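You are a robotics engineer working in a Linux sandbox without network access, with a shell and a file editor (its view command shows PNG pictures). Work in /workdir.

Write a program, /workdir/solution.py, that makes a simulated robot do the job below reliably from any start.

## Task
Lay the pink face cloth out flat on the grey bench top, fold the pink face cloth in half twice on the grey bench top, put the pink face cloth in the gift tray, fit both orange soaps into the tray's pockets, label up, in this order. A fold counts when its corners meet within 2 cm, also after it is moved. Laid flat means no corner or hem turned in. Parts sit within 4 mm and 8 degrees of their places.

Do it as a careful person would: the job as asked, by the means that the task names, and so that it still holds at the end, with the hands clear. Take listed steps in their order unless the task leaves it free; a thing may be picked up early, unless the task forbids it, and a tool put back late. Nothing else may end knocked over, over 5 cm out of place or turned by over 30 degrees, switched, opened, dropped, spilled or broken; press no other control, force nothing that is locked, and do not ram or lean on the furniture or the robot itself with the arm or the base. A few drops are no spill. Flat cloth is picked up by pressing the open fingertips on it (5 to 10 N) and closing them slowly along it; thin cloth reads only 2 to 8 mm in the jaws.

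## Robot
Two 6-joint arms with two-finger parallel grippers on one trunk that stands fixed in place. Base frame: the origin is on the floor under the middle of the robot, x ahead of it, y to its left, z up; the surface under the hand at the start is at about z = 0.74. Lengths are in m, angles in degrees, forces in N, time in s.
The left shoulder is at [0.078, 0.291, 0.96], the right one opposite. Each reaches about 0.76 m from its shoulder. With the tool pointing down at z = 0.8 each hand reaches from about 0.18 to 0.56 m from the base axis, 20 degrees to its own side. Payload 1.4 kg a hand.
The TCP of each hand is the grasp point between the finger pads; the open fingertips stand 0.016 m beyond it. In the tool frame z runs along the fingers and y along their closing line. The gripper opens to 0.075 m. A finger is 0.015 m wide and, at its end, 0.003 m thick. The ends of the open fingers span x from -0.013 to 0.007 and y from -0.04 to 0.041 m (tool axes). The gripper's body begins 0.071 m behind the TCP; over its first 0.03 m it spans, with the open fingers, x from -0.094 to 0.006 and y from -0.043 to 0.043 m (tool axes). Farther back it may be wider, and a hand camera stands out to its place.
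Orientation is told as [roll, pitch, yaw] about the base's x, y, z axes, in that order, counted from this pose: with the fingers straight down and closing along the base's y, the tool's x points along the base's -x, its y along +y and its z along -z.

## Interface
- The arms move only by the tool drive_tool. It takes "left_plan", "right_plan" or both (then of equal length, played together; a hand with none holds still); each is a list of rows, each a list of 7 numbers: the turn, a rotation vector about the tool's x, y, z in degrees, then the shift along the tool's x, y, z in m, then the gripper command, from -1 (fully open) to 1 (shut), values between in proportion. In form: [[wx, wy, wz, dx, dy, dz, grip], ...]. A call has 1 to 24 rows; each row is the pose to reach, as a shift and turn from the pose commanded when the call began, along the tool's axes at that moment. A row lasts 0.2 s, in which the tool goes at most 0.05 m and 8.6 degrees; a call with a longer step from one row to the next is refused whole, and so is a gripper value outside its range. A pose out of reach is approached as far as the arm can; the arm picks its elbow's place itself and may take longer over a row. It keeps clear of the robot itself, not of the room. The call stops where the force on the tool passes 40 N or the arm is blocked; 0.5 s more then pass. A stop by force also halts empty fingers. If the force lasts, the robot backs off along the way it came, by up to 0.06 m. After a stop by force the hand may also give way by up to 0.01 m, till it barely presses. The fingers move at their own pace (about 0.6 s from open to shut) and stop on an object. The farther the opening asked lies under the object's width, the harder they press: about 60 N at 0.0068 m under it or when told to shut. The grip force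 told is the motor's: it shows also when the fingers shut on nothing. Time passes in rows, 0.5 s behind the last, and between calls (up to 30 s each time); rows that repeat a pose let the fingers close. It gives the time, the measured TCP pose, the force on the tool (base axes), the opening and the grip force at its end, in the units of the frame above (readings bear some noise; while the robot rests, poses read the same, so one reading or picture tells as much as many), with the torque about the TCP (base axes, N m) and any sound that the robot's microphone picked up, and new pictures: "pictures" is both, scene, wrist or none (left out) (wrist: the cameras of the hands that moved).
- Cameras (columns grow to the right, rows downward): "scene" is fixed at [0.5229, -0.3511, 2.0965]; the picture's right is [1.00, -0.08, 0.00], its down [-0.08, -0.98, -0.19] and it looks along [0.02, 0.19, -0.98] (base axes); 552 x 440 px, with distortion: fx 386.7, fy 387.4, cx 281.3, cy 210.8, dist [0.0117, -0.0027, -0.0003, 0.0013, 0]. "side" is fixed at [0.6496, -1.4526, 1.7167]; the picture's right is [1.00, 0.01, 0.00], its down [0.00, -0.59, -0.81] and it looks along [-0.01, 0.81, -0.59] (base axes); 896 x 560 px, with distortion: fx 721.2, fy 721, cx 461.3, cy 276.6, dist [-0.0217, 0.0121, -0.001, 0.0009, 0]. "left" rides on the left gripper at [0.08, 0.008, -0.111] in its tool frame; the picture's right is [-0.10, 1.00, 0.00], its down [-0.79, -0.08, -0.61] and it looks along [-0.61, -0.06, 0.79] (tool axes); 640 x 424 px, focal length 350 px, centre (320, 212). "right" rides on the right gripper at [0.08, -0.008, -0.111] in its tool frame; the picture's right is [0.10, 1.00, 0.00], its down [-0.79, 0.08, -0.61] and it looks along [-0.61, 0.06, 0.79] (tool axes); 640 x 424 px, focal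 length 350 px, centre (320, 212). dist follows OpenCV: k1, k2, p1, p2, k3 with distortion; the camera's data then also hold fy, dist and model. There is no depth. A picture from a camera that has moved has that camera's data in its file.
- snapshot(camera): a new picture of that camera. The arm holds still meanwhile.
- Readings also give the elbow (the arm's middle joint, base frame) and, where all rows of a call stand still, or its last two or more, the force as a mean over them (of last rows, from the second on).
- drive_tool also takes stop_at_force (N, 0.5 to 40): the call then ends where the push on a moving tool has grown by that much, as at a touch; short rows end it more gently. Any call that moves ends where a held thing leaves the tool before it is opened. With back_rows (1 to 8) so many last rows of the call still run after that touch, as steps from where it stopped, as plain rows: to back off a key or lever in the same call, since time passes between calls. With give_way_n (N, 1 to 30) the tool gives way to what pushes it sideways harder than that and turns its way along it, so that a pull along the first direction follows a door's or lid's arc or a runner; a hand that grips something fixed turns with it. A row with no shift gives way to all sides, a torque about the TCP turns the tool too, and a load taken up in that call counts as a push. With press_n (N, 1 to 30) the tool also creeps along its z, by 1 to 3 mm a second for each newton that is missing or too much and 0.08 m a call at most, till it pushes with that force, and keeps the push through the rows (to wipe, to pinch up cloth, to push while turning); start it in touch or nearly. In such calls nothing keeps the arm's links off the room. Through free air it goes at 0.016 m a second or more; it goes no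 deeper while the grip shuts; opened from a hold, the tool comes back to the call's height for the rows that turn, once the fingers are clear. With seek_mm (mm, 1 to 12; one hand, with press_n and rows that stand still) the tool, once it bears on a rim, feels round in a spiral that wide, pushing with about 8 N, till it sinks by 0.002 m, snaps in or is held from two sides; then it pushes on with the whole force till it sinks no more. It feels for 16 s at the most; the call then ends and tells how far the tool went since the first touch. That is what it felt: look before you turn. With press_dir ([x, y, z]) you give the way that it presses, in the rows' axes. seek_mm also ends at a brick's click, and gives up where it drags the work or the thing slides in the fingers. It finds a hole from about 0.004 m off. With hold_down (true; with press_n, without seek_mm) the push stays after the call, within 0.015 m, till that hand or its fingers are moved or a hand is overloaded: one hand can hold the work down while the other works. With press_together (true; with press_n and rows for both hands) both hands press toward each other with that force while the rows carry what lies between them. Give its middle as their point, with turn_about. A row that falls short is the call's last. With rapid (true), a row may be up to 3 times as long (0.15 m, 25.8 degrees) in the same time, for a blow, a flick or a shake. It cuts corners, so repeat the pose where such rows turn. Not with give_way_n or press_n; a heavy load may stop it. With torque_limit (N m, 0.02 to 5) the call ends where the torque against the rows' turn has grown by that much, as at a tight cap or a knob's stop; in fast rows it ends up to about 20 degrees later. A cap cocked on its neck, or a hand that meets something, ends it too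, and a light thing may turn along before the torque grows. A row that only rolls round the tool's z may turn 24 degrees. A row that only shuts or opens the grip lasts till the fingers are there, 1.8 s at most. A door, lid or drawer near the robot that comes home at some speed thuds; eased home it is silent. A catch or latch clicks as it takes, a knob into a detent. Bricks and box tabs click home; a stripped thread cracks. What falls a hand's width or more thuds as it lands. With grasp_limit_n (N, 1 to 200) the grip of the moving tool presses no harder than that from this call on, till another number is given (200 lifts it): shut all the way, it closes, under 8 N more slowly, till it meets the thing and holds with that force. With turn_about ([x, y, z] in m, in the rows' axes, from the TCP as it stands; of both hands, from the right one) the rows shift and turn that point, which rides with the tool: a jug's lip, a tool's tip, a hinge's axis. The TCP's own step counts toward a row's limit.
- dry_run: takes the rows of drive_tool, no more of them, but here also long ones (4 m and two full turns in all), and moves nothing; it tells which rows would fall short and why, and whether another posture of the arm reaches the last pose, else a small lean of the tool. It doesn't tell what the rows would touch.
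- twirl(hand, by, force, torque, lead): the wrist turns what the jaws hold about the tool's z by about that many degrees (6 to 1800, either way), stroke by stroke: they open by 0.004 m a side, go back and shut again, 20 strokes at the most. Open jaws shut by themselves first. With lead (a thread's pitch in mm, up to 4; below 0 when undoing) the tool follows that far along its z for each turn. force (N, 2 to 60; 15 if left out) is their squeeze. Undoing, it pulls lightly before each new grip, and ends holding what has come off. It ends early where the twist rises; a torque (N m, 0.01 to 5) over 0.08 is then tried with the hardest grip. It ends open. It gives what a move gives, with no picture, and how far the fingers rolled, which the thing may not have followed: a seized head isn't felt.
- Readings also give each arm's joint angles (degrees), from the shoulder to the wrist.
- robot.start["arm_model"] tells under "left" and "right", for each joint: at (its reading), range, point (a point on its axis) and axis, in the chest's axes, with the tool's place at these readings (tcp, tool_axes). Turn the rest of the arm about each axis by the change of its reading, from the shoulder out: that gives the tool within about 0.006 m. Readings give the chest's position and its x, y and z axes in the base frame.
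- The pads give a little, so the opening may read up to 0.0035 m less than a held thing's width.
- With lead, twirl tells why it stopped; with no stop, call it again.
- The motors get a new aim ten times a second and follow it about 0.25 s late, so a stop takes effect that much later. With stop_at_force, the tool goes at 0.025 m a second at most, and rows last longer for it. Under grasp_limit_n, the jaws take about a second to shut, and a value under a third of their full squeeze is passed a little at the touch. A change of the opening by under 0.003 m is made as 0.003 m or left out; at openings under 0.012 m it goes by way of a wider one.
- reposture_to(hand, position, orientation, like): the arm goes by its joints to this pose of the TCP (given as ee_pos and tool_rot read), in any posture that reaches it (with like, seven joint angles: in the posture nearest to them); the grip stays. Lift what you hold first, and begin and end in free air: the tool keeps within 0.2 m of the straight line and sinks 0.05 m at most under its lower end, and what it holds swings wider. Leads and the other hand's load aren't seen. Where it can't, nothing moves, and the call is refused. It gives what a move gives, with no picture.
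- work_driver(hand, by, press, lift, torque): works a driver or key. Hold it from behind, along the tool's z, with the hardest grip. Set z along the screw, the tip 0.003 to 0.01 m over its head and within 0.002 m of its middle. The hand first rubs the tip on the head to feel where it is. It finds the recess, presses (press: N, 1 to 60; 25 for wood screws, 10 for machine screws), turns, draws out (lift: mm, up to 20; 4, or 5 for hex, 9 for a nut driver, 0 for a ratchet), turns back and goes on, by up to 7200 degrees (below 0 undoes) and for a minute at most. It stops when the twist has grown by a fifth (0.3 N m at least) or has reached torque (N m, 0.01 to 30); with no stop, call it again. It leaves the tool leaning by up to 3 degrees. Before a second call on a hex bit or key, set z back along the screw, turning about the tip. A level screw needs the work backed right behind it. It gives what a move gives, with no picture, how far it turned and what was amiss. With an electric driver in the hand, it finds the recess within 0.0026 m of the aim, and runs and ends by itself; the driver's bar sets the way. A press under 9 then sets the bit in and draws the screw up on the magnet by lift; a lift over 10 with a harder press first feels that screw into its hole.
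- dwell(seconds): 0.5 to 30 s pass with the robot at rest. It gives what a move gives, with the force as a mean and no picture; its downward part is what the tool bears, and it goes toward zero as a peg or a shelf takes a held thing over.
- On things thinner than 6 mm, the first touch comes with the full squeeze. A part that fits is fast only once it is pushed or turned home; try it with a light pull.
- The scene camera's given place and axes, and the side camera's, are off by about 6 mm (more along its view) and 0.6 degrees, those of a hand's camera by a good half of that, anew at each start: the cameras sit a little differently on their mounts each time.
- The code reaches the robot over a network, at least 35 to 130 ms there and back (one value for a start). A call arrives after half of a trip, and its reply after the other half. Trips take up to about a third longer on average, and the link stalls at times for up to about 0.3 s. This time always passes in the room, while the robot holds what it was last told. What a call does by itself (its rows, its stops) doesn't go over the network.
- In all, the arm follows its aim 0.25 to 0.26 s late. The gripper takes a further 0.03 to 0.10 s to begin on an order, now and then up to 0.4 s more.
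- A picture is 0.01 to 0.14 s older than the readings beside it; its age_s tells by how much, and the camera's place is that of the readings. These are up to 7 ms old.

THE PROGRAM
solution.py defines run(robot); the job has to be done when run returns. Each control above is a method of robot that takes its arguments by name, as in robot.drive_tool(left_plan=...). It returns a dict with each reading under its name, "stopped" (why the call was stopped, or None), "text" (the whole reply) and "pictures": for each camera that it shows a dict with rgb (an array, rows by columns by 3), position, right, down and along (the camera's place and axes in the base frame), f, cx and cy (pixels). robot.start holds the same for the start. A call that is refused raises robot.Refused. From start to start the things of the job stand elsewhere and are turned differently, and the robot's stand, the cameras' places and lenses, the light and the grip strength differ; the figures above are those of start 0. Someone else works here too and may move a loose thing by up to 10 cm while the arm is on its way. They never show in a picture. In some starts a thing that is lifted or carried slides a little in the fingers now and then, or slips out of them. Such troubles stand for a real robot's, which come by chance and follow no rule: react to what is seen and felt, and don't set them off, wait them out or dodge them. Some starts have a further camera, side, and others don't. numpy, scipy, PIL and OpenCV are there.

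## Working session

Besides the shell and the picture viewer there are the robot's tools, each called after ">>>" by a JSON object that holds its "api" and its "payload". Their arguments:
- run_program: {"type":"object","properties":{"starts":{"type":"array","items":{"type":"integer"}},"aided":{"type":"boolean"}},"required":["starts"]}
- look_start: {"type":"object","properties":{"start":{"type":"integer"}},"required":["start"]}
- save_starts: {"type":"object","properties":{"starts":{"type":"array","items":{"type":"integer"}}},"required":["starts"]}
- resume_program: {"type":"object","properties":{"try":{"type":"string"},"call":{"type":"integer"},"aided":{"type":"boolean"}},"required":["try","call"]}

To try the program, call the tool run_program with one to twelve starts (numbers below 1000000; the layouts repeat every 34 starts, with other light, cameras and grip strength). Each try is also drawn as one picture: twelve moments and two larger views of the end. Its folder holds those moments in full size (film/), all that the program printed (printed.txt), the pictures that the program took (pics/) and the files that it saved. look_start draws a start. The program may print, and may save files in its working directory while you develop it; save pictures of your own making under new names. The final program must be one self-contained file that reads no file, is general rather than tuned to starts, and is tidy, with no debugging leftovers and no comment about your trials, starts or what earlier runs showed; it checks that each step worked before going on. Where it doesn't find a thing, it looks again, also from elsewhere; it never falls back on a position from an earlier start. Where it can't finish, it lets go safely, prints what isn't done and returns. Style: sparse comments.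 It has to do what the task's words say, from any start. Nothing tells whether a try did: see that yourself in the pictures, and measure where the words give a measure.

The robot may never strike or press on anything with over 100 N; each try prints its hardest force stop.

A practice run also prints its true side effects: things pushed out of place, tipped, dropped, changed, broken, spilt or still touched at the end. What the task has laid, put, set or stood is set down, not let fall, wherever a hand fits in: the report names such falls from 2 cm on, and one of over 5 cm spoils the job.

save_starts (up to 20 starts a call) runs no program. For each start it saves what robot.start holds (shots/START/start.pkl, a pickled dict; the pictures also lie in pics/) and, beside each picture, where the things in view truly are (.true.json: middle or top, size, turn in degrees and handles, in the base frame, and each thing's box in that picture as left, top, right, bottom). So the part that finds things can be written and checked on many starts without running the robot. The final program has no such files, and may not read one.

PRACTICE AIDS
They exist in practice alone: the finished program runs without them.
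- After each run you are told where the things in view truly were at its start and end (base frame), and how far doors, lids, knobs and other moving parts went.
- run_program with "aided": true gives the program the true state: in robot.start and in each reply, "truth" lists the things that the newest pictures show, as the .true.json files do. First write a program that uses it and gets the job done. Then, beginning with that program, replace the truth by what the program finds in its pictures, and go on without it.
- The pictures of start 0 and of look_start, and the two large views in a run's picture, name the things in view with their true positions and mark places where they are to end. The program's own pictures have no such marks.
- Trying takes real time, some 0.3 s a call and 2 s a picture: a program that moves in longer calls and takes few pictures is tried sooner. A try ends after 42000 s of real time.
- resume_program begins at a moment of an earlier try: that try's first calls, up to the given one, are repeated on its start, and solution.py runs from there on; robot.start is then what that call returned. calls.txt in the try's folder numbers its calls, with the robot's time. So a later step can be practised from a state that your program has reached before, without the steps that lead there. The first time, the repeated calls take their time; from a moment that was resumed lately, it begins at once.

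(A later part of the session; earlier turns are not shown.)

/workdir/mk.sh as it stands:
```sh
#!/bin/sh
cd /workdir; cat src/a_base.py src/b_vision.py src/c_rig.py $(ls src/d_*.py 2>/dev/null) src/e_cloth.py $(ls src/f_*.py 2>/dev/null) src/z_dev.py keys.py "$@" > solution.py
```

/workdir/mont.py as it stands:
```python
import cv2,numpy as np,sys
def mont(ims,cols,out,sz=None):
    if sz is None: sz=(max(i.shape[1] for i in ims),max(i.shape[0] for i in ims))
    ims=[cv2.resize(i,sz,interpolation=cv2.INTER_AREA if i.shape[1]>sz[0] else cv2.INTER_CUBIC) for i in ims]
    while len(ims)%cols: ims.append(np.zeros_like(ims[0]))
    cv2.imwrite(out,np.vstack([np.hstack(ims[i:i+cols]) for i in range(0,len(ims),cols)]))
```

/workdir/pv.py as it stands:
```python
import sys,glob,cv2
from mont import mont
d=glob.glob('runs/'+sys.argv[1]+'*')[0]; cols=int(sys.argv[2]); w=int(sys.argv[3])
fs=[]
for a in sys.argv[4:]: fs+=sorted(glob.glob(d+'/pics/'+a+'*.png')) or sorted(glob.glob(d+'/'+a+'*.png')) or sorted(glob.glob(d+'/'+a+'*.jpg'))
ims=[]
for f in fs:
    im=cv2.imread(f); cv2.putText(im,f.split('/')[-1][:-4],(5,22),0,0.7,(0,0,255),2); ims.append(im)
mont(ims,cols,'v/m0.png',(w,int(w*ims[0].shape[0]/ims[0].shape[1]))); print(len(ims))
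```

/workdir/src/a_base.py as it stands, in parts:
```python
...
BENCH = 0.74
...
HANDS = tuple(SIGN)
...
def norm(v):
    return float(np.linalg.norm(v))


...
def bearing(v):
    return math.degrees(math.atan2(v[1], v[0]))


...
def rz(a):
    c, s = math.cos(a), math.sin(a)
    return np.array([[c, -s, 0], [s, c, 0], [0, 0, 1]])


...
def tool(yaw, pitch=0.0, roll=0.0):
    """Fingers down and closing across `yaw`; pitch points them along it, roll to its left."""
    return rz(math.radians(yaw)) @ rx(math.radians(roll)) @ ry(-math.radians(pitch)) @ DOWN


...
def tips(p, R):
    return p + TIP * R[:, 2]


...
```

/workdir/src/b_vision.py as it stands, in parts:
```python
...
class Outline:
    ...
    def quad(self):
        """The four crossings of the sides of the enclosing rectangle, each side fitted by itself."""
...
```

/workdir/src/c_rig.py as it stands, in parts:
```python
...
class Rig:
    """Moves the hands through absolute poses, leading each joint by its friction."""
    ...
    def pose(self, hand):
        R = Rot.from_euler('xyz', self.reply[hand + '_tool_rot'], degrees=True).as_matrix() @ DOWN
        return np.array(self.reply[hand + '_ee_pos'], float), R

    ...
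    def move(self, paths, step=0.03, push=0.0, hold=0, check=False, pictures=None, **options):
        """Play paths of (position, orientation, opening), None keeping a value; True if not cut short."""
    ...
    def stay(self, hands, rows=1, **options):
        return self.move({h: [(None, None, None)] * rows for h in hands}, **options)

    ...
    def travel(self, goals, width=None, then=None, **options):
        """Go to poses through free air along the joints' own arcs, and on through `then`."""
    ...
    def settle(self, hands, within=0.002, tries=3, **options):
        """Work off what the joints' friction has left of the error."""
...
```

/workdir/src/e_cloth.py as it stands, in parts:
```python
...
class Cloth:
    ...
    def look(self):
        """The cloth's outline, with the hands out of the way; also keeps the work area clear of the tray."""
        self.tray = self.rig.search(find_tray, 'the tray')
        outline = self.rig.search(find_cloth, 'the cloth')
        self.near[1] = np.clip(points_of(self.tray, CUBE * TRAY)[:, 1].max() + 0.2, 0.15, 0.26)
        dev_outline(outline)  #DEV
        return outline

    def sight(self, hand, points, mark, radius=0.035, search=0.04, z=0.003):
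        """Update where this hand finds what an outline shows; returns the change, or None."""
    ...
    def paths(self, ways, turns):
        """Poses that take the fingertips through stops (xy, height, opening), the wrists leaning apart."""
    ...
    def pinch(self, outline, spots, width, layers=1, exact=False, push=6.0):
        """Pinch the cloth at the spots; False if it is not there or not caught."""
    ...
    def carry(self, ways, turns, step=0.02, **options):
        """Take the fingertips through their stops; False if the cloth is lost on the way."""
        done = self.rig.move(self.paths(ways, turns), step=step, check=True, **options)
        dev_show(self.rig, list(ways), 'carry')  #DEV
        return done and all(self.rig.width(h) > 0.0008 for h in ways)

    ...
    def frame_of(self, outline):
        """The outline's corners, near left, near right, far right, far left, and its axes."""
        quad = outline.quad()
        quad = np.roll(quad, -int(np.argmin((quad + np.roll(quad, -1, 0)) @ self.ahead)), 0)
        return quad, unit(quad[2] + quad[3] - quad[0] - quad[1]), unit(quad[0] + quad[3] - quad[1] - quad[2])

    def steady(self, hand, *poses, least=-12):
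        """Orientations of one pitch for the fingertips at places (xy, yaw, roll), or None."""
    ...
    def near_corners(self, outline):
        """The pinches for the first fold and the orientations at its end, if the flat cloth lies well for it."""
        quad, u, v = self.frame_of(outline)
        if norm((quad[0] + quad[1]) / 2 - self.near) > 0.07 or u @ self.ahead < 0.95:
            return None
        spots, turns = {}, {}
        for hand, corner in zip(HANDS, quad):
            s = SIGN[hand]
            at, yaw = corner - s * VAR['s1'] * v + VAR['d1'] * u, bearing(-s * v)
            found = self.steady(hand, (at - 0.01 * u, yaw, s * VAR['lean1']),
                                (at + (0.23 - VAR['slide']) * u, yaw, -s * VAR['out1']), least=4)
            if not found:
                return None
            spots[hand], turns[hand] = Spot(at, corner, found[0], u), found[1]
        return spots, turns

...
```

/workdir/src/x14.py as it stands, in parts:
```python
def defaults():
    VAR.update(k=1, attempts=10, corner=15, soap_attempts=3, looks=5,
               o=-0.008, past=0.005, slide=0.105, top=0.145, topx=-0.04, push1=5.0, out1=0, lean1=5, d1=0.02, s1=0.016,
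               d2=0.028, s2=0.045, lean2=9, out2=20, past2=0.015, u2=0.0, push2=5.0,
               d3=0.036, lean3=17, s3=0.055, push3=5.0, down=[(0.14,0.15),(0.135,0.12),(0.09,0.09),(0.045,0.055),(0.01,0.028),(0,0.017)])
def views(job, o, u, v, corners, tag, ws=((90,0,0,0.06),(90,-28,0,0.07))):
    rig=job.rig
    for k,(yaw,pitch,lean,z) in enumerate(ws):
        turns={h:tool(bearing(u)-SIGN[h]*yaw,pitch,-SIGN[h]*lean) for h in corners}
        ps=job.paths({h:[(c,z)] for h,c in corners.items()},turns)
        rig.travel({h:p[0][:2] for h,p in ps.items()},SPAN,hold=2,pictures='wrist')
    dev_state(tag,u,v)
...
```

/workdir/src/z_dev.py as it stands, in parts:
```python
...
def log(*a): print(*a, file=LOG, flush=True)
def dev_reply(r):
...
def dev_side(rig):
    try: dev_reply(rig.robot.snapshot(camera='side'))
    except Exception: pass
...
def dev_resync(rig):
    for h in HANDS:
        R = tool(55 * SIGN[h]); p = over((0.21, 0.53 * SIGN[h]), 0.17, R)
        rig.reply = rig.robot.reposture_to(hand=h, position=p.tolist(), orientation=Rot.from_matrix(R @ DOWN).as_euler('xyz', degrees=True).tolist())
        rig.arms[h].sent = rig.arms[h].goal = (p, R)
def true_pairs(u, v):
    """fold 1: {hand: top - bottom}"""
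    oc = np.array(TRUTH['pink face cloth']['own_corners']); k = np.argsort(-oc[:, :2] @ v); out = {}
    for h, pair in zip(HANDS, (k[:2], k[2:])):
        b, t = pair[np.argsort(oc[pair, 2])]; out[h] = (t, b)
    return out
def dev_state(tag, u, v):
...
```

View /workdir/v/m0.png

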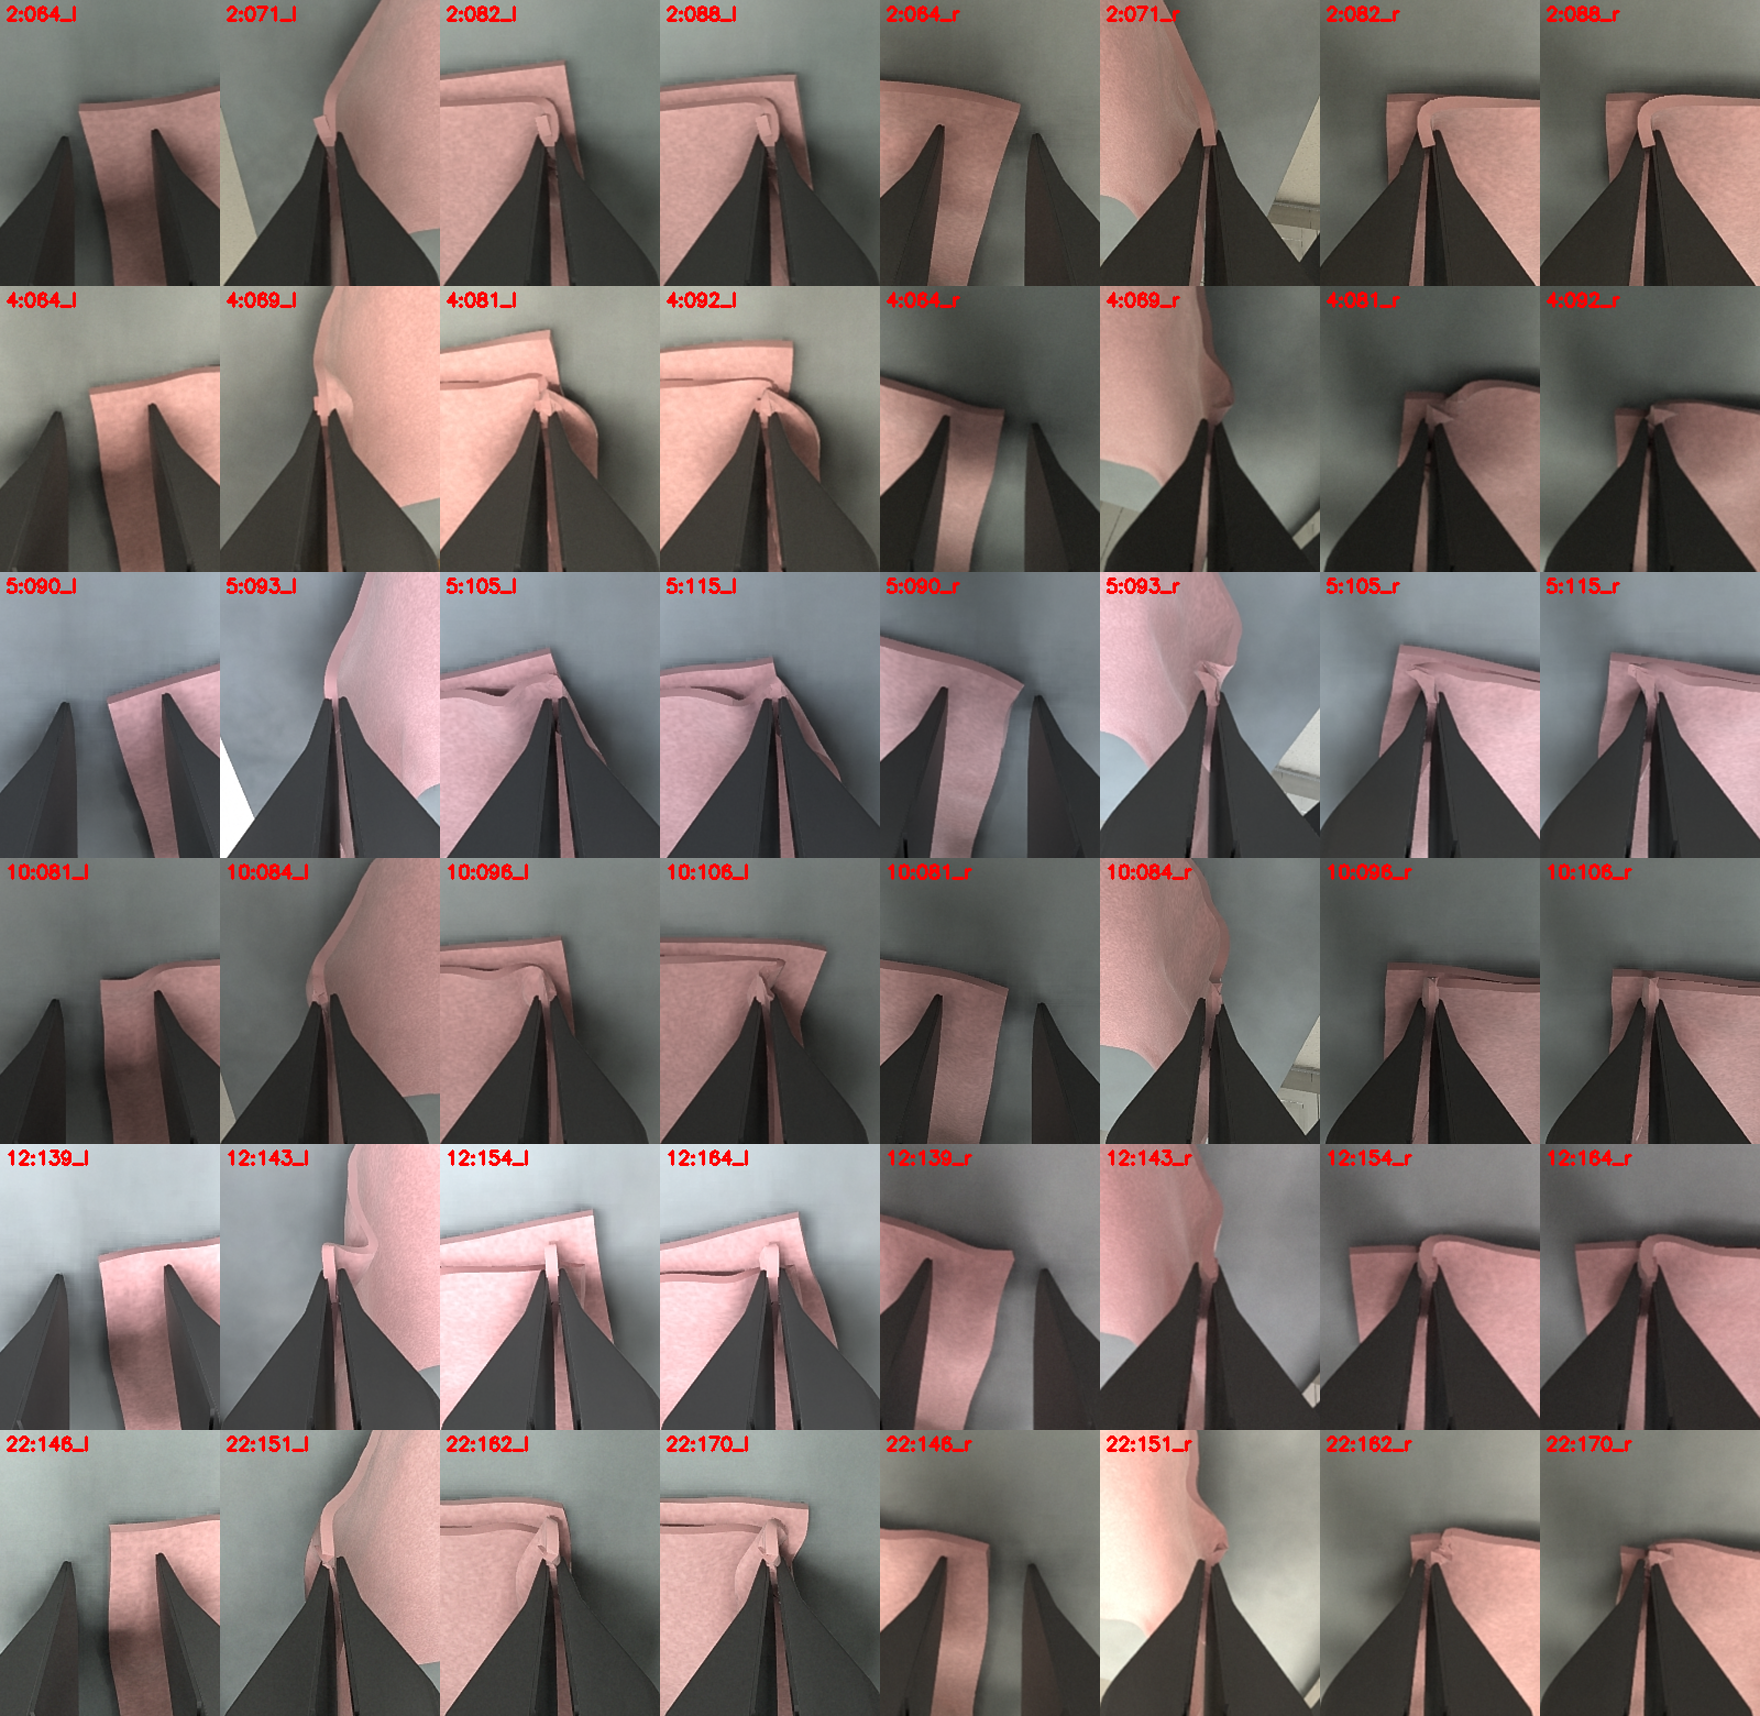

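```bash
cd /workdir; python3 pv.py 016_start4 4 480 107 109 112 115 118 124 132 134 136 148 155 159; sed -n '/def stow/,$p' v/e_cloth_014.py
```

```text
12
    def stow(self, outline):
        """Take the packet by its spine and draw it down into the tray."""
        log('STOW')  #DEV
        rig, hand = self.rig, 'right'
        quad, u, v = self.frame_of(outline)
        bite, width, lean = VAR['d3'], 0.062, VAR['lean3']
        edge = (quad[1] + quad[2]) / 2
        options = grasps(hand, edge + 0.02 * v + self.shift[hand], along(v, lean)[:1], 5)
        if not options:
            raise Failed('the folded cloth is out of reach')
        spot = edge_spot(edge, v, bite, width, options[0][1], edge + 0.03 * u)
        overhang = (quad.mean(0) - spot.at) @ v + 0.003
        azimuth = bearing(self.tray[0] - base_of(hand)) + 35

        def down(tray, stops):
            trail = heading(azimuth + wrap(bearing(tray[1][:, 0]) - azimuth, 90))
            end = points_of(tray, BED)[:2] - overhang * trail
            return ({hand: [(end + x * trail, *rest) for x, *rest in stops]}, {hand: tool(bearing(trail) - 90, 0, lean)})

        if (self.pinch(outline, {hand: spot}, width, hover=0.02, depth=0.006, plane=0.013)
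                and self.carry({hand: [(spot.at + 0.01 * v, 0.05), (spot.at + 0.04 * v, 0.11), (spot.at + 0.02 * v, 0.155)]},
                               {hand: spot.R}, pictures='wrist')
                and self.carry(*down(self.tray, [(0.08, 0.155)]), 0.025, hold=1, pictures='wrist')):
            dev_side(rig)  #DEV
            view = rig.hand_view(hand)
            view.hide_pink()
            shift = np.r_[self.shift[hand], 0]
            seen = sight_tray(view, (self.tray[0] + shift, self.tray[1]))
            log('  tray', None if seen is None else (seen[0] - self.tray[0] - shift) * 1000, DBG); DBG.clear()  #DEV
            tray = self.tray if seen is None else (seen[0] - shift, seen[1])
            if self.carry(*down(tray, VAR['down']), 0.014, hold=1, pictures='wrist'):
                dev_side(rig)  #DEV
                self.carry(*down(tray, [(0, 0.02, 0.028), (0, 0.02, 0.028), (-0.022, 0.022), (-0.035, 0.045), (-0.05, 0.09)]),
                           0.012, pictures='wrist')
        self.let_go([hand], 0.05)
```

View /workdir/v/m0.png

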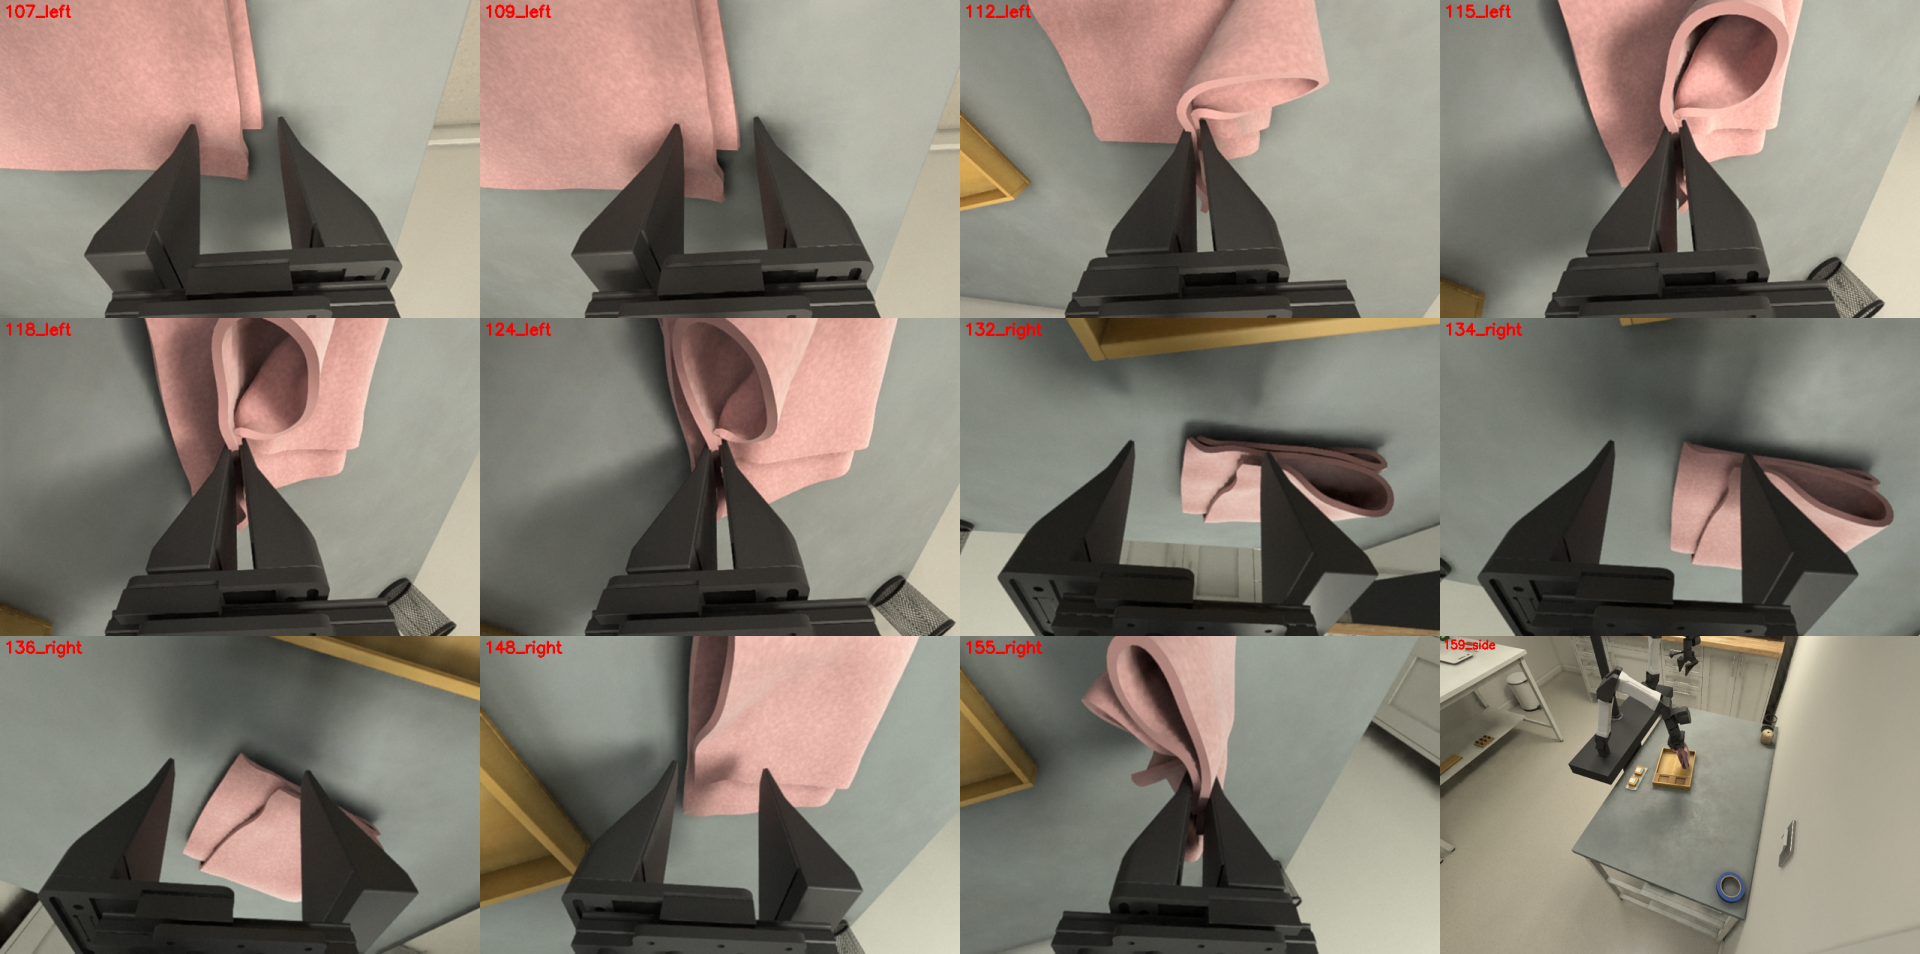

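```bash
cd /workdir; cat > src/x16.py <<'E'

def mid_fold(job,o,hand='left',w0=0.05,ku=0.0,lean=30,push=6.0):
    rig=job.rig; quad,u,v=job.frame_of(o); c=quad.mean(0)+ku*u
    ends=[(quad[0]+quad[3])/2,(quad[1]+quad[2])/2]
    R=job.steady(hand,(c,bearing(u),0),(ends[0],bearing(u),0),(ends[1],bearing(u),0))[0]
    sh=[]
    for e in ends:
        for k in range(2):
            ps=job.paths({hand:[(e,0.05)]},{hand:R})[hand]
            (rig.travel({hand:ps[0][:2]},w0,hold=1,pictures='wrist') if k==0 else rig.move({hand:ps},hold=1,pictures='wrist'))
            ch=job.sight(hand,o.points,e,0.04,0.04,0.008)
            if ch is not None and norm(ch)<0.012: break
        sh.append(job.shift[hand].copy())
    job.shift[hand]=(sh[0]+sh[1])/2
    job.carry({hand:[(c,0.05),(c,0.025)]},{hand:R},hold=1); rig.settle([hand],0.001,3)
    job.carry({hand:[(c,0.002)]},{hand:R},0.008)
    job.carry({hand:[(c,0.002)]},{hand:R},push=push,hold=1,pictures='wrist'); dev_state('touch',u,v)
    job.carry({hand:[(c,0.002,w) for w in np.linspace(w0,0,10)]},{hand:R},push=push,hold=3,pictures='wrist'); dev_state('pinch',u,v)
    R2=rz(0)@tool(bearing(u),0,lean)
    job.carry({hand:[(c,0.05),(c+0.01*v,0.09)]},{hand:R},pictures='wrist'); dev_state('up',u,v)
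    job.carry({hand:[(c+0.04*v,0.13),(c+0.08*v,0.16)]},{hand:R2},hold=3,pictures='wrist'); dev_side(rig); dev_state('hang',u,v)
    job.carry({hand:[(c+0.08*v,0.135),(c+0.02*v,0.11),(c-0.02*v,0.08)]},{hand:R2},0.025,pictures='wrist'); dev_side(rig); dev_state('half',u,v)
    job.carry({hand:[(c-0.06*v,0.05),(c-0.09*v,0.025)]},{hand:R2},hold=1,pictures='wrist'); dev_state('down',u,v)
    job.carry({hand:[(c-0.09*v,0.027,0.02),(c-0.095*v,0.035,0.04),(c-0.10*v,0.06,0.05),(c-0.11*v,0.09)]},{hand:R2},0.012,pictures='wrist'); dev_state('free',u,v)
def main(robot):
    dev_reply(robot.start); defaults()
    rig=Rig(robot); dev_resync(rig); job=Cloth(rig)
    o=job.look(); q,u,v=job.frame_of(o); VAR['pairs']=true_pairs(u,v); dev_state('fold1',u,v)
    mid_fold(job,o)
    o=job.look(); dev_state('fold2',u,v); q,u,v=job.frame_of(o)
    views(job,o,u,v,dict(right=q[2]),'views',((90,0,0,0.06),))
E
./mk.sh src/x14.py src/x16.py; SEQ="[3,4]" python3 fake.py 4; cat log.txt | cut -c1-150 | tail -20
```

```text
4 36.800000000000004
  sight left [2. 4.] [-4. -4.] 0.98
  carry   t=8 l p=[0.391 0.155 0.771] e=[ -5.8   4.7 -10.3] rot=[ 1.  1. -0.] F=[-0.  0. -1.] w=0.049998749999999995 ff=0
  carry   t=12 l p=[0.397 0.151 0.758] e=[ 0.2  0.2 -0.1] rot=[-0. -0. -0.] F=[-0.  0. -1.] w=0.049998749999999995 ff=0
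  carry   t=13 l p=[0.393 0.154 0.746] e=[ -3.2   3.2 -12.3] rot=[ 1.  0. -0.] F=[-0.  0. -1.] w=0.049998749999999995 ff=0
ST touch B[-159, -7] C[-184, 128] D[-62, 124] max=225 z [3, 3, 6, 2] A [686, 121] top 53 t=13
  carry   t=16 l p=[0.393 0.154 0.746] e=[ -3.2   3.2 -12.3] rot=[ 1.  0. -0.] F=[-0.  0. -1.] w=0.003 ff=50
ST pinch B[-159, -7] C[-184, 128] D[-62, 124] max=225 z [3, 3, 6, 2] A [686, 121] top 53 t=16
  carry   t=18 l p=[0.397 0.161 0.847] e=[0.5 0.1 1.1] rot=[-0. -0. -0.] F=[-0.  0. -1.] w=0.003 ff=50
ST up B[-159, -7] C[-184, 128] D[-62, 124] max=225 z [3, 3, 6, 2] A [686, 121] top 53 t=18
  carry   t=20 l p=[0.397 0.224 0.915] e=[0.4 1.3 1.2] rot=[30. -0. -0.] F=[-0.  0. -1.] w=0.003 ff=50
ST hang B[-159, -7] C[-184, 128] D[-62, 124] max=225 z [3, 3, 6, 2] A [686, 121] top 53 t=20
  carry   t=22 l p=[0.396 0.121 0.834] e=[-0.7 -1.2 -0. ] rot=[30.  0.  0.] F=[-0.  0. -1.] w=0.003 ff=50
ST half B[-159, -7] C[-184, 128] D[-62, 124] max=225 z [3, 3, 6, 2] A [686, 121] top 53 t=22
  carry   t=24 l p=[0.394 0.052 0.779] e=[-0.8 -1.1  0. ] rot=[27. -3.  0.] F=[-0.  0. -1.] w=0.003 ff=50
ST down B[-159, -7] C[-184, 128] D[-62, 124] max=225 z [3, 3, 6, 2] A [686, 121] top 53 t=24
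  carry   t=26 l p=[0.393 0.033 0.845] e=[-0.8 -1.1  0.6] rot=[22. -9.  1.] F=[-0.  0. -1.] w=0.049998749999999995 ff=0
ST free B[-159, -7] C[-184, 128] D[-62, 124] max=225 z [3, 3, 6, 2] A [686, 121] top 53 t=26
LOOK t=32/1 area=0.27 angles=[96, 93, 92, 89] open=0.48 top=0.793 oc=[[0.624, 0.242, 0.742], [0.502, 0.247, 0.746], [0.527, 0.112, 0.743], [0.686, 0.1
ST fold2 B[-159, -7] C[-184, 128] D[-62, 124] max=225 z [3, 3, 6, 2] A [686, 121] top 53 t=32
ST views B[-159, -6] C[-183, 129] D[-61, 124] max=225 z [3, 3, 6, 2] A [687, 117] top 53 t=37
```

>>> {"api": "resume_program", "payload": {"try": "014_start4", "call": 68, "aided": true}}

```text
start 4: the program ran to its end; ended at 142 s after 37 calls; force stops 0; side effects: none; picture: runs/017_start4/film.png
truly, at the start (base frame, m): pink face cloth middle [0.625, 0.208, 0.755], its own corners [[0.624, 0.242, 0.742], [0.502, 0.247, 0.746], [0.527, 0.112, 0.743], [0.686, 0.118, 0.743]], 48% lying open; grey bench top top [0.545, -0.18, 0.74], turned -90.0 degrees; gift tray top [0.438, -0.208, 0.745], turned -79.0 degrees; wooden gift tray middle [0.444, -0.238, 0.756], turned -79.0 degrees; lemongrass guest soap middle [0.237, -0.267, 0.754], turned -87.0 degrees; lemongrass guest soap middle [0.241, -0.345, 0.754], turned -87.0 degrees; white soap tray middle [0.239, -0.306, 0.744], turned -87.0 degrees
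truly, at the end (base frame, m): pink face cloth middle [0.485, 0.119, 0.752], its own corners [[0.53, 0.208, 0.749], [0.517, 0.203, 0.764], [0.562, 0.155, 0.747], [0.523, 0.198, 0.743]], 29% lying open; grey bench top top [0.545, -0.18, 0.74], turned -90.0 degrees; gift tray top [0.438, -0.208, 0.745], turned -79.0 degrees; wooden gift tray middle [0.444, -0.238, 0.756], turned -79.0 degrees; lemongrass guest soap middle [0.237, -0.267, 0.754], turned -87.0 degrees; lemongrass guest soap middle [0.241, -0.345, 0.754], turned -87.0 degrees; ball of twine middle [0.88, 0.24, 0.775], turned 120.0 degrees; pen pot middle [0.875, 0.35, 0.789], turned 90.0 degrees
```

```bash
cd /workdir; cat runs/017_start4/log.txt | cut -c1-150; ls runs/017_start4/pics | grep png | tr '\n' ' '
```

```text
LOOK t=97/5 area=0.52 angles=[133, 117, 94, 100] open=0.52 top=0.76 oc=[[0.545, 0.286, 0.745], [0.529, 0.294, 0.757], [0.57, 0.036, 0.75], [0.554, 0.0
ST fold1 B-A[17, 15] C-D[-15, 9] z [3, 10, 17, 5] A [553, -31] D [569, 236] top 20 t=97
  sight left [-6.  2.] [0. 0.] 0.97
  sight left [4. 2.] [-6.  2.] 0.98
  carry   t=108 l p=[0.48  0.155 0.777] e=[-2.9  2.8 -3. ] rot=[  0. -17.   5.] F=[-0. -1.  3.] w=0.0498 ff=0.1
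  carry   t=112 l p=[0.482 0.153 0.763] e=[-1.2  0.7  6.2] rot=[ -0. -18.   5.] F=[-1. -0.  6.] w=0.0498 ff=0.1
  carry   t=113 l p=[0.481 0.153 0.761] e=[-1.7  1.2  4.3] rot=[  0. -18.   5.] F=[-1. -0. 11.] w=0.0498 ff=0.2
ST touch B-A[17, 15] C-D[-15, 9] z [3, 10, 17, 5] A [553, -31] D [569, 236] top 20 t=113
  carry   t=118 l p=[0.482 0.152 0.761] e=[-0.6 -0.   4. ] rot=[ -0. -18.   5.] F=[-1. -0. 11.] w=0.0088 ff=34.4
ST pinch B-A[18, 17] C-D[-17, 6] z [3, 9, 17, 5] A [554, -16] D [566, 225] top 31 t=118
  carry   t=120 l p=[0.48  0.16  0.843] e=[-2.2 -2.4 -2.5] rot=[ -0. -18.   5.] F=[-1. -1. -4.] w=0.0085 ff=32.4
ST up B[14, 22] C[-10, 146] D[5, 139] max=147 z [3, 4, 16, 4] A [562, 47] top 105 t=120
  carry   t=123 l p=[0.475 0.223 0.91 ] e=[-4.1 -1.6 -3.9] rot=[27. -9.  6.] F=[ 5. -3. -2.] w=0.0077 ff=29.3
ST hang B[19, -30] C[-9, 22] D[5, 15] max=59 z [20, 44, 35, 22] A [539, 199] top 172 t=123
  carry   t=124 l p=[0.484 0.129 0.834] e=[-3.   3.2 -0.8] rot=[ 24. -12.   5.] F=[-13.   7.  -1.] w=0.0077 ff=29.5
ST half B[33, -49] C[-4, 8] D[7, 10] max=68 z [3, 6, 23, 9] A [542, 181] top 95 t=124
  carry   t=126 l p=[0.489 0.063 0.78 ] e=[-2.8  4.9  0.7] rot=[ 19. -18.   7.] F=[-5.  3.  2.] w=0.0077 ff=28.9
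ST down B[35, -46] C[-6, 5] D[7, 9] max=65 z [3, 6, 24, 9] A [539, 150] top 39 t=126
  carry   t=129 l p=[0.493 0.041 0.841] e=[ 0.3  2.6 -3.3] rot=[ 13. -22.   9.] F=[ 2.  1. -3.] w=0.0495 ff=0.0
ST free B[35, -46] C[-6, 6] D[8, 9] max=66 z [3, 7, 24, 9] A [539, 150] top 30 t=129
LOOK t=135/223 area=0.29 angles=[107, 134, 100, 90, 103] open=0.29 top=0.77 oc=[[0.53, 0.208, 0.749], [0.517, 0.203, 0.764], [0.562, 0.155, 0.747], [0
ST fold2 B[35, -46] C[-6, 6] D[8, 9] max=66 z [3, 7, 24, 9] A [539, 150] top 30 t=135
ST views B[32, -51] C[-5, 6] D[8, 8] max=66 z [3, 7, 24, 9] A [547, 62] top 30 t=142
086_scene.png 089_scene.png 091_left.png 093_left.png 104_left.png 106_left.png 109_left.png 111_left.png 112_side.png 114_left.png 116_side.png 118_left.png 120_left.png 125_scene.png 128_right.png 
```

```bash
cd /workdir; python3 pv.py 017_start4 3 640 104 106 109 111 114 118 120 128 112
```

```text
9
```

View /workdir/v/m0.png

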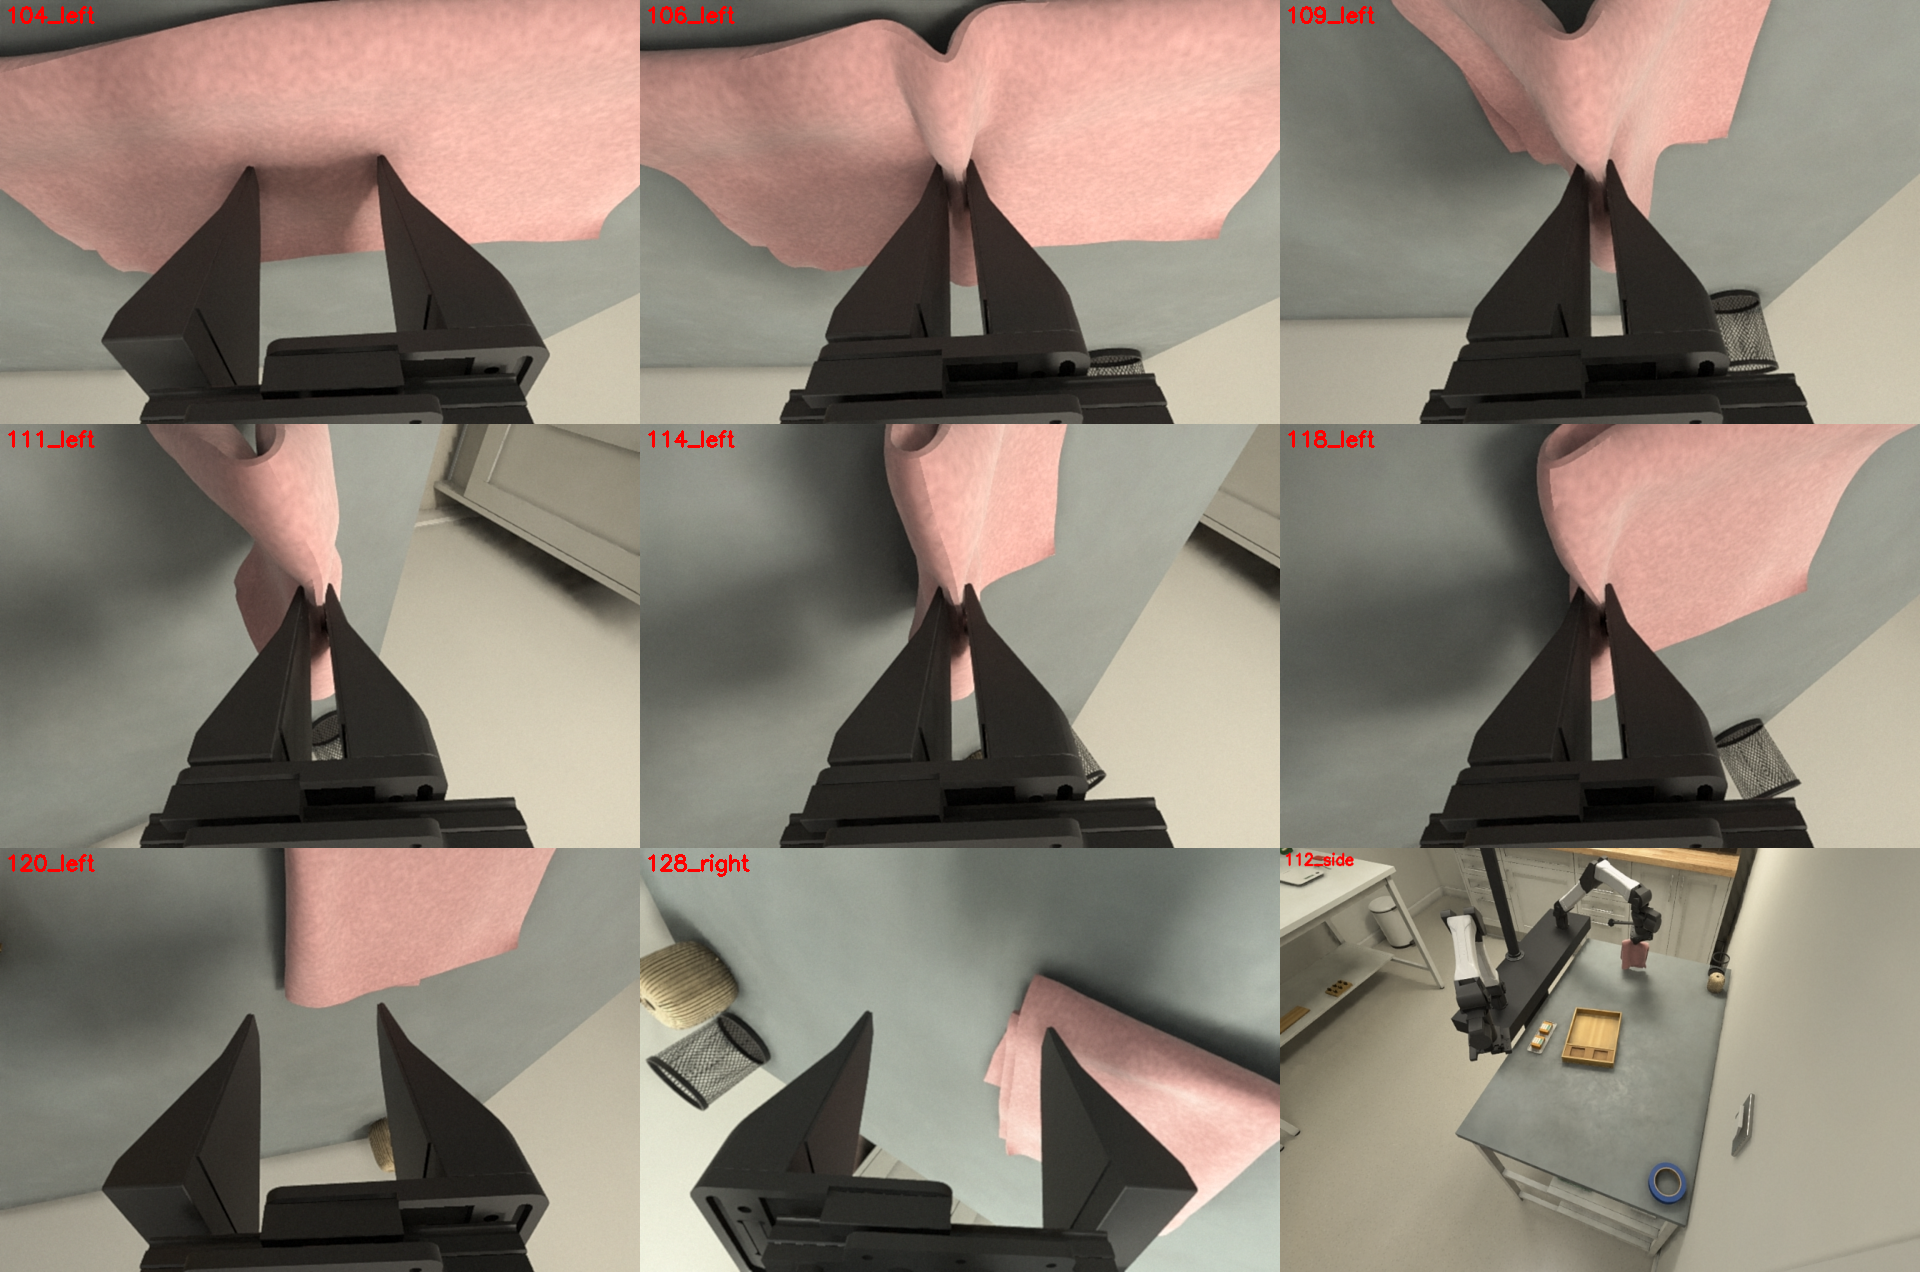

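```bash
cd /workdir; cat >> src/z_dev.py <<'E'
def dev_track(tag, job, u, v):
    """own corners (ordered as at the flat look) and fingertips, in u, v"""
    oc = np.array(TRUTH['pink face cloth']['own_corners'])[VAR['order']]; B = np.array([u, v])
    r = lambda a: np.round(np.asarray(a) * 1000).astype(int).tolist()
    f = lambda p: r(np.r_[B @ p[:2], p[2] - BENCH])
    log('TR', tag, 'L tip', f(tips(*job.rig.pose('left'))), 'C', f(oc[0]), 'D', f(oc[3]), 'sh', r(B @ job.shift['left']), '| R tip', f(tips(*job.rig.pose('right'))), 'B', f(oc[1]), 'A', f(oc[2]), 'sh', r(B @ job.shift['right']), 'top', r(TRUTH['pink face cloth']['top_z'] - BENCH))
def dev_order(quad):
    oc = np.array(TRUTH['pink face cloth']['own_corners'])[:, :2]
    VAR['order'] = k = [int(np.argmin(np.linalg.norm((oc - oc.mean(0)) - (q - quad.mean(0)), axis=1))) for q in quad]
    VAR['pairs'] = dict(left=(k[0], k[3]), right=(k[1], k[2]))
E
sed -i 's/least=4)/least=VAR.get("least", 4))/' src/e_cloth.py
cat > src/x17.py <<'E'

def main(robot):
    dev_reply(robot.start); defaults(); VAR.update(d1=0.028,s1=0.022,least=14,o=0.0,past=0.0,push1=4.0,slide=0.12)
    rig=Rig(robot); dev_resync(rig); job=self=Cloth(rig)
    outline=o=job.look(); quad,u,v=job.frame_of(o); dev_order(quad); job.near=(quad[0]+quad[1])/2
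    spots,turns=self.near_corners(outline)
    self.pinch(outline, spots, VAR['d1'] + 0.012, exact=True, push=VAR['push1'])
    rig.stay(HANDS,pictures='wrist'); dev_track('pinch',job,u,v)
    slide=VAR['slide']
    marks = {h: c - slide * u for h, c in zip(HANDS, quad[:1:-1])}
    grips = {h: s.at - s.mark for h, s in spots.items()}
    ends = {h: marks[h] + g + (VAR['past'] - 2 * g @ u) * u + VAR['o'] * v for h, g in grips.items()}
    self.carry({h: [(s.at + 0.003 * u, 0.03), (s.at + VAR['topx'] * u, VAR['top'])] for h, s in spots.items()},{h: s.R for h, s in spots.items()}, pictures='wrist'); dev_track('top',job,u,v)
    def go(x,z,see=False):
        self.carry({h:[(xy+x*0.001*u,z*0.001)] for h,xy in ends.items()},turns,0.015,hold=1,pictures='wrist'); dev_track(f'{x:4d},{z:3d}',job,u,v)
        if see:
            for h in HANDS: self.sight(h,outline.points-slide*u,marks[h],0.022,0.05,0.003)
    go(-60,90); go(-40,65,True); go(-30,55,True); go(-20,42); go(-10,32); go(0,24); go(10,24); go(20,24); go(30,24)
    go(-30,70,True); go(-20,55,True); go(0,45); go(0,34); go(0,24,True); go(0,24)
    for w,dz in ((0.015,0.003),(0.03,0.008),(0.045,0.016),(0.055,0.035),(0.055,0.06)):
        self.carry({h:[(xy,0.024+dz,w)] for h,xy in ends.items()},turns,0.015,hold=1,pictures='wrist'); dev_track(f'open {w}',job,u,v)
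    o=job.look(); dev_state('fold1',u,v)
E
./mk.sh src/x14.py src/x17.py; SEQ="[2,3]" python3 fake.py 4; grep -c . log.txt; grep "EXC" -A8 log.txt
```

```text
4 51.2
96
```

>>> {"api": "resume_program", "payload": {"try": "014_start4", "call": 44, "aided": true}}

```text
start 4: the program ran to its end; ended at 117 s after 61 calls; force stops 0; side effects: none; picture: runs/018_start4/film.png
truly, at the start (base frame, m): pink face cloth middle [0.625, 0.208, 0.755], its own corners [[0.624, 0.242, 0.742], [0.502, 0.247, 0.746], [0.527, 0.112, 0.743], [0.686, 0.118, 0.743]], 48% lying open; grey bench top top [0.545, -0.18, 0.74], turned -90.0 degrees; gift tray top [0.438, -0.208, 0.745], turned -79.0 degrees; wooden gift tray middle [0.444, -0.238, 0.756], turned -79.0 degrees; lemongrass guest soap middle [0.237, -0.267, 0.754], turned -87.0 degrees; lemongrass guest soap middle [0.241, -0.345, 0.754], turned -87.0 degrees; white soap tray middle [0.239, -0.306, 0.744], turned -87.0 degrees
truly, at the end (base frame, m): pink face cloth middle [0.397, 0.139, 0.747], its own corners [[0.447, 0.271, 0.743], [0.47, 0.272, 0.748], [0.479, 0.013, 0.743], [0.441, 0.003, 0.743]], 54% lying open; grey bench top top [0.545, -0.18, 0.74], turned -90.0 degrees; gift tray top [0.438, -0.208, 0.745], turned -79.0 degrees; wooden gift tray middle [0.444, -0.238, 0.756], turned -79.0 degrees; lemongrass guest soap middle [0.237, -0.267, 0.754], turned -87.0 degrees; lemongrass guest soap middle [0.241, -0.345, 0.754], turned -87.0 degrees; white soap tray middle [0.239, -0.306, 0.744], turned -87.0 degrees
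```

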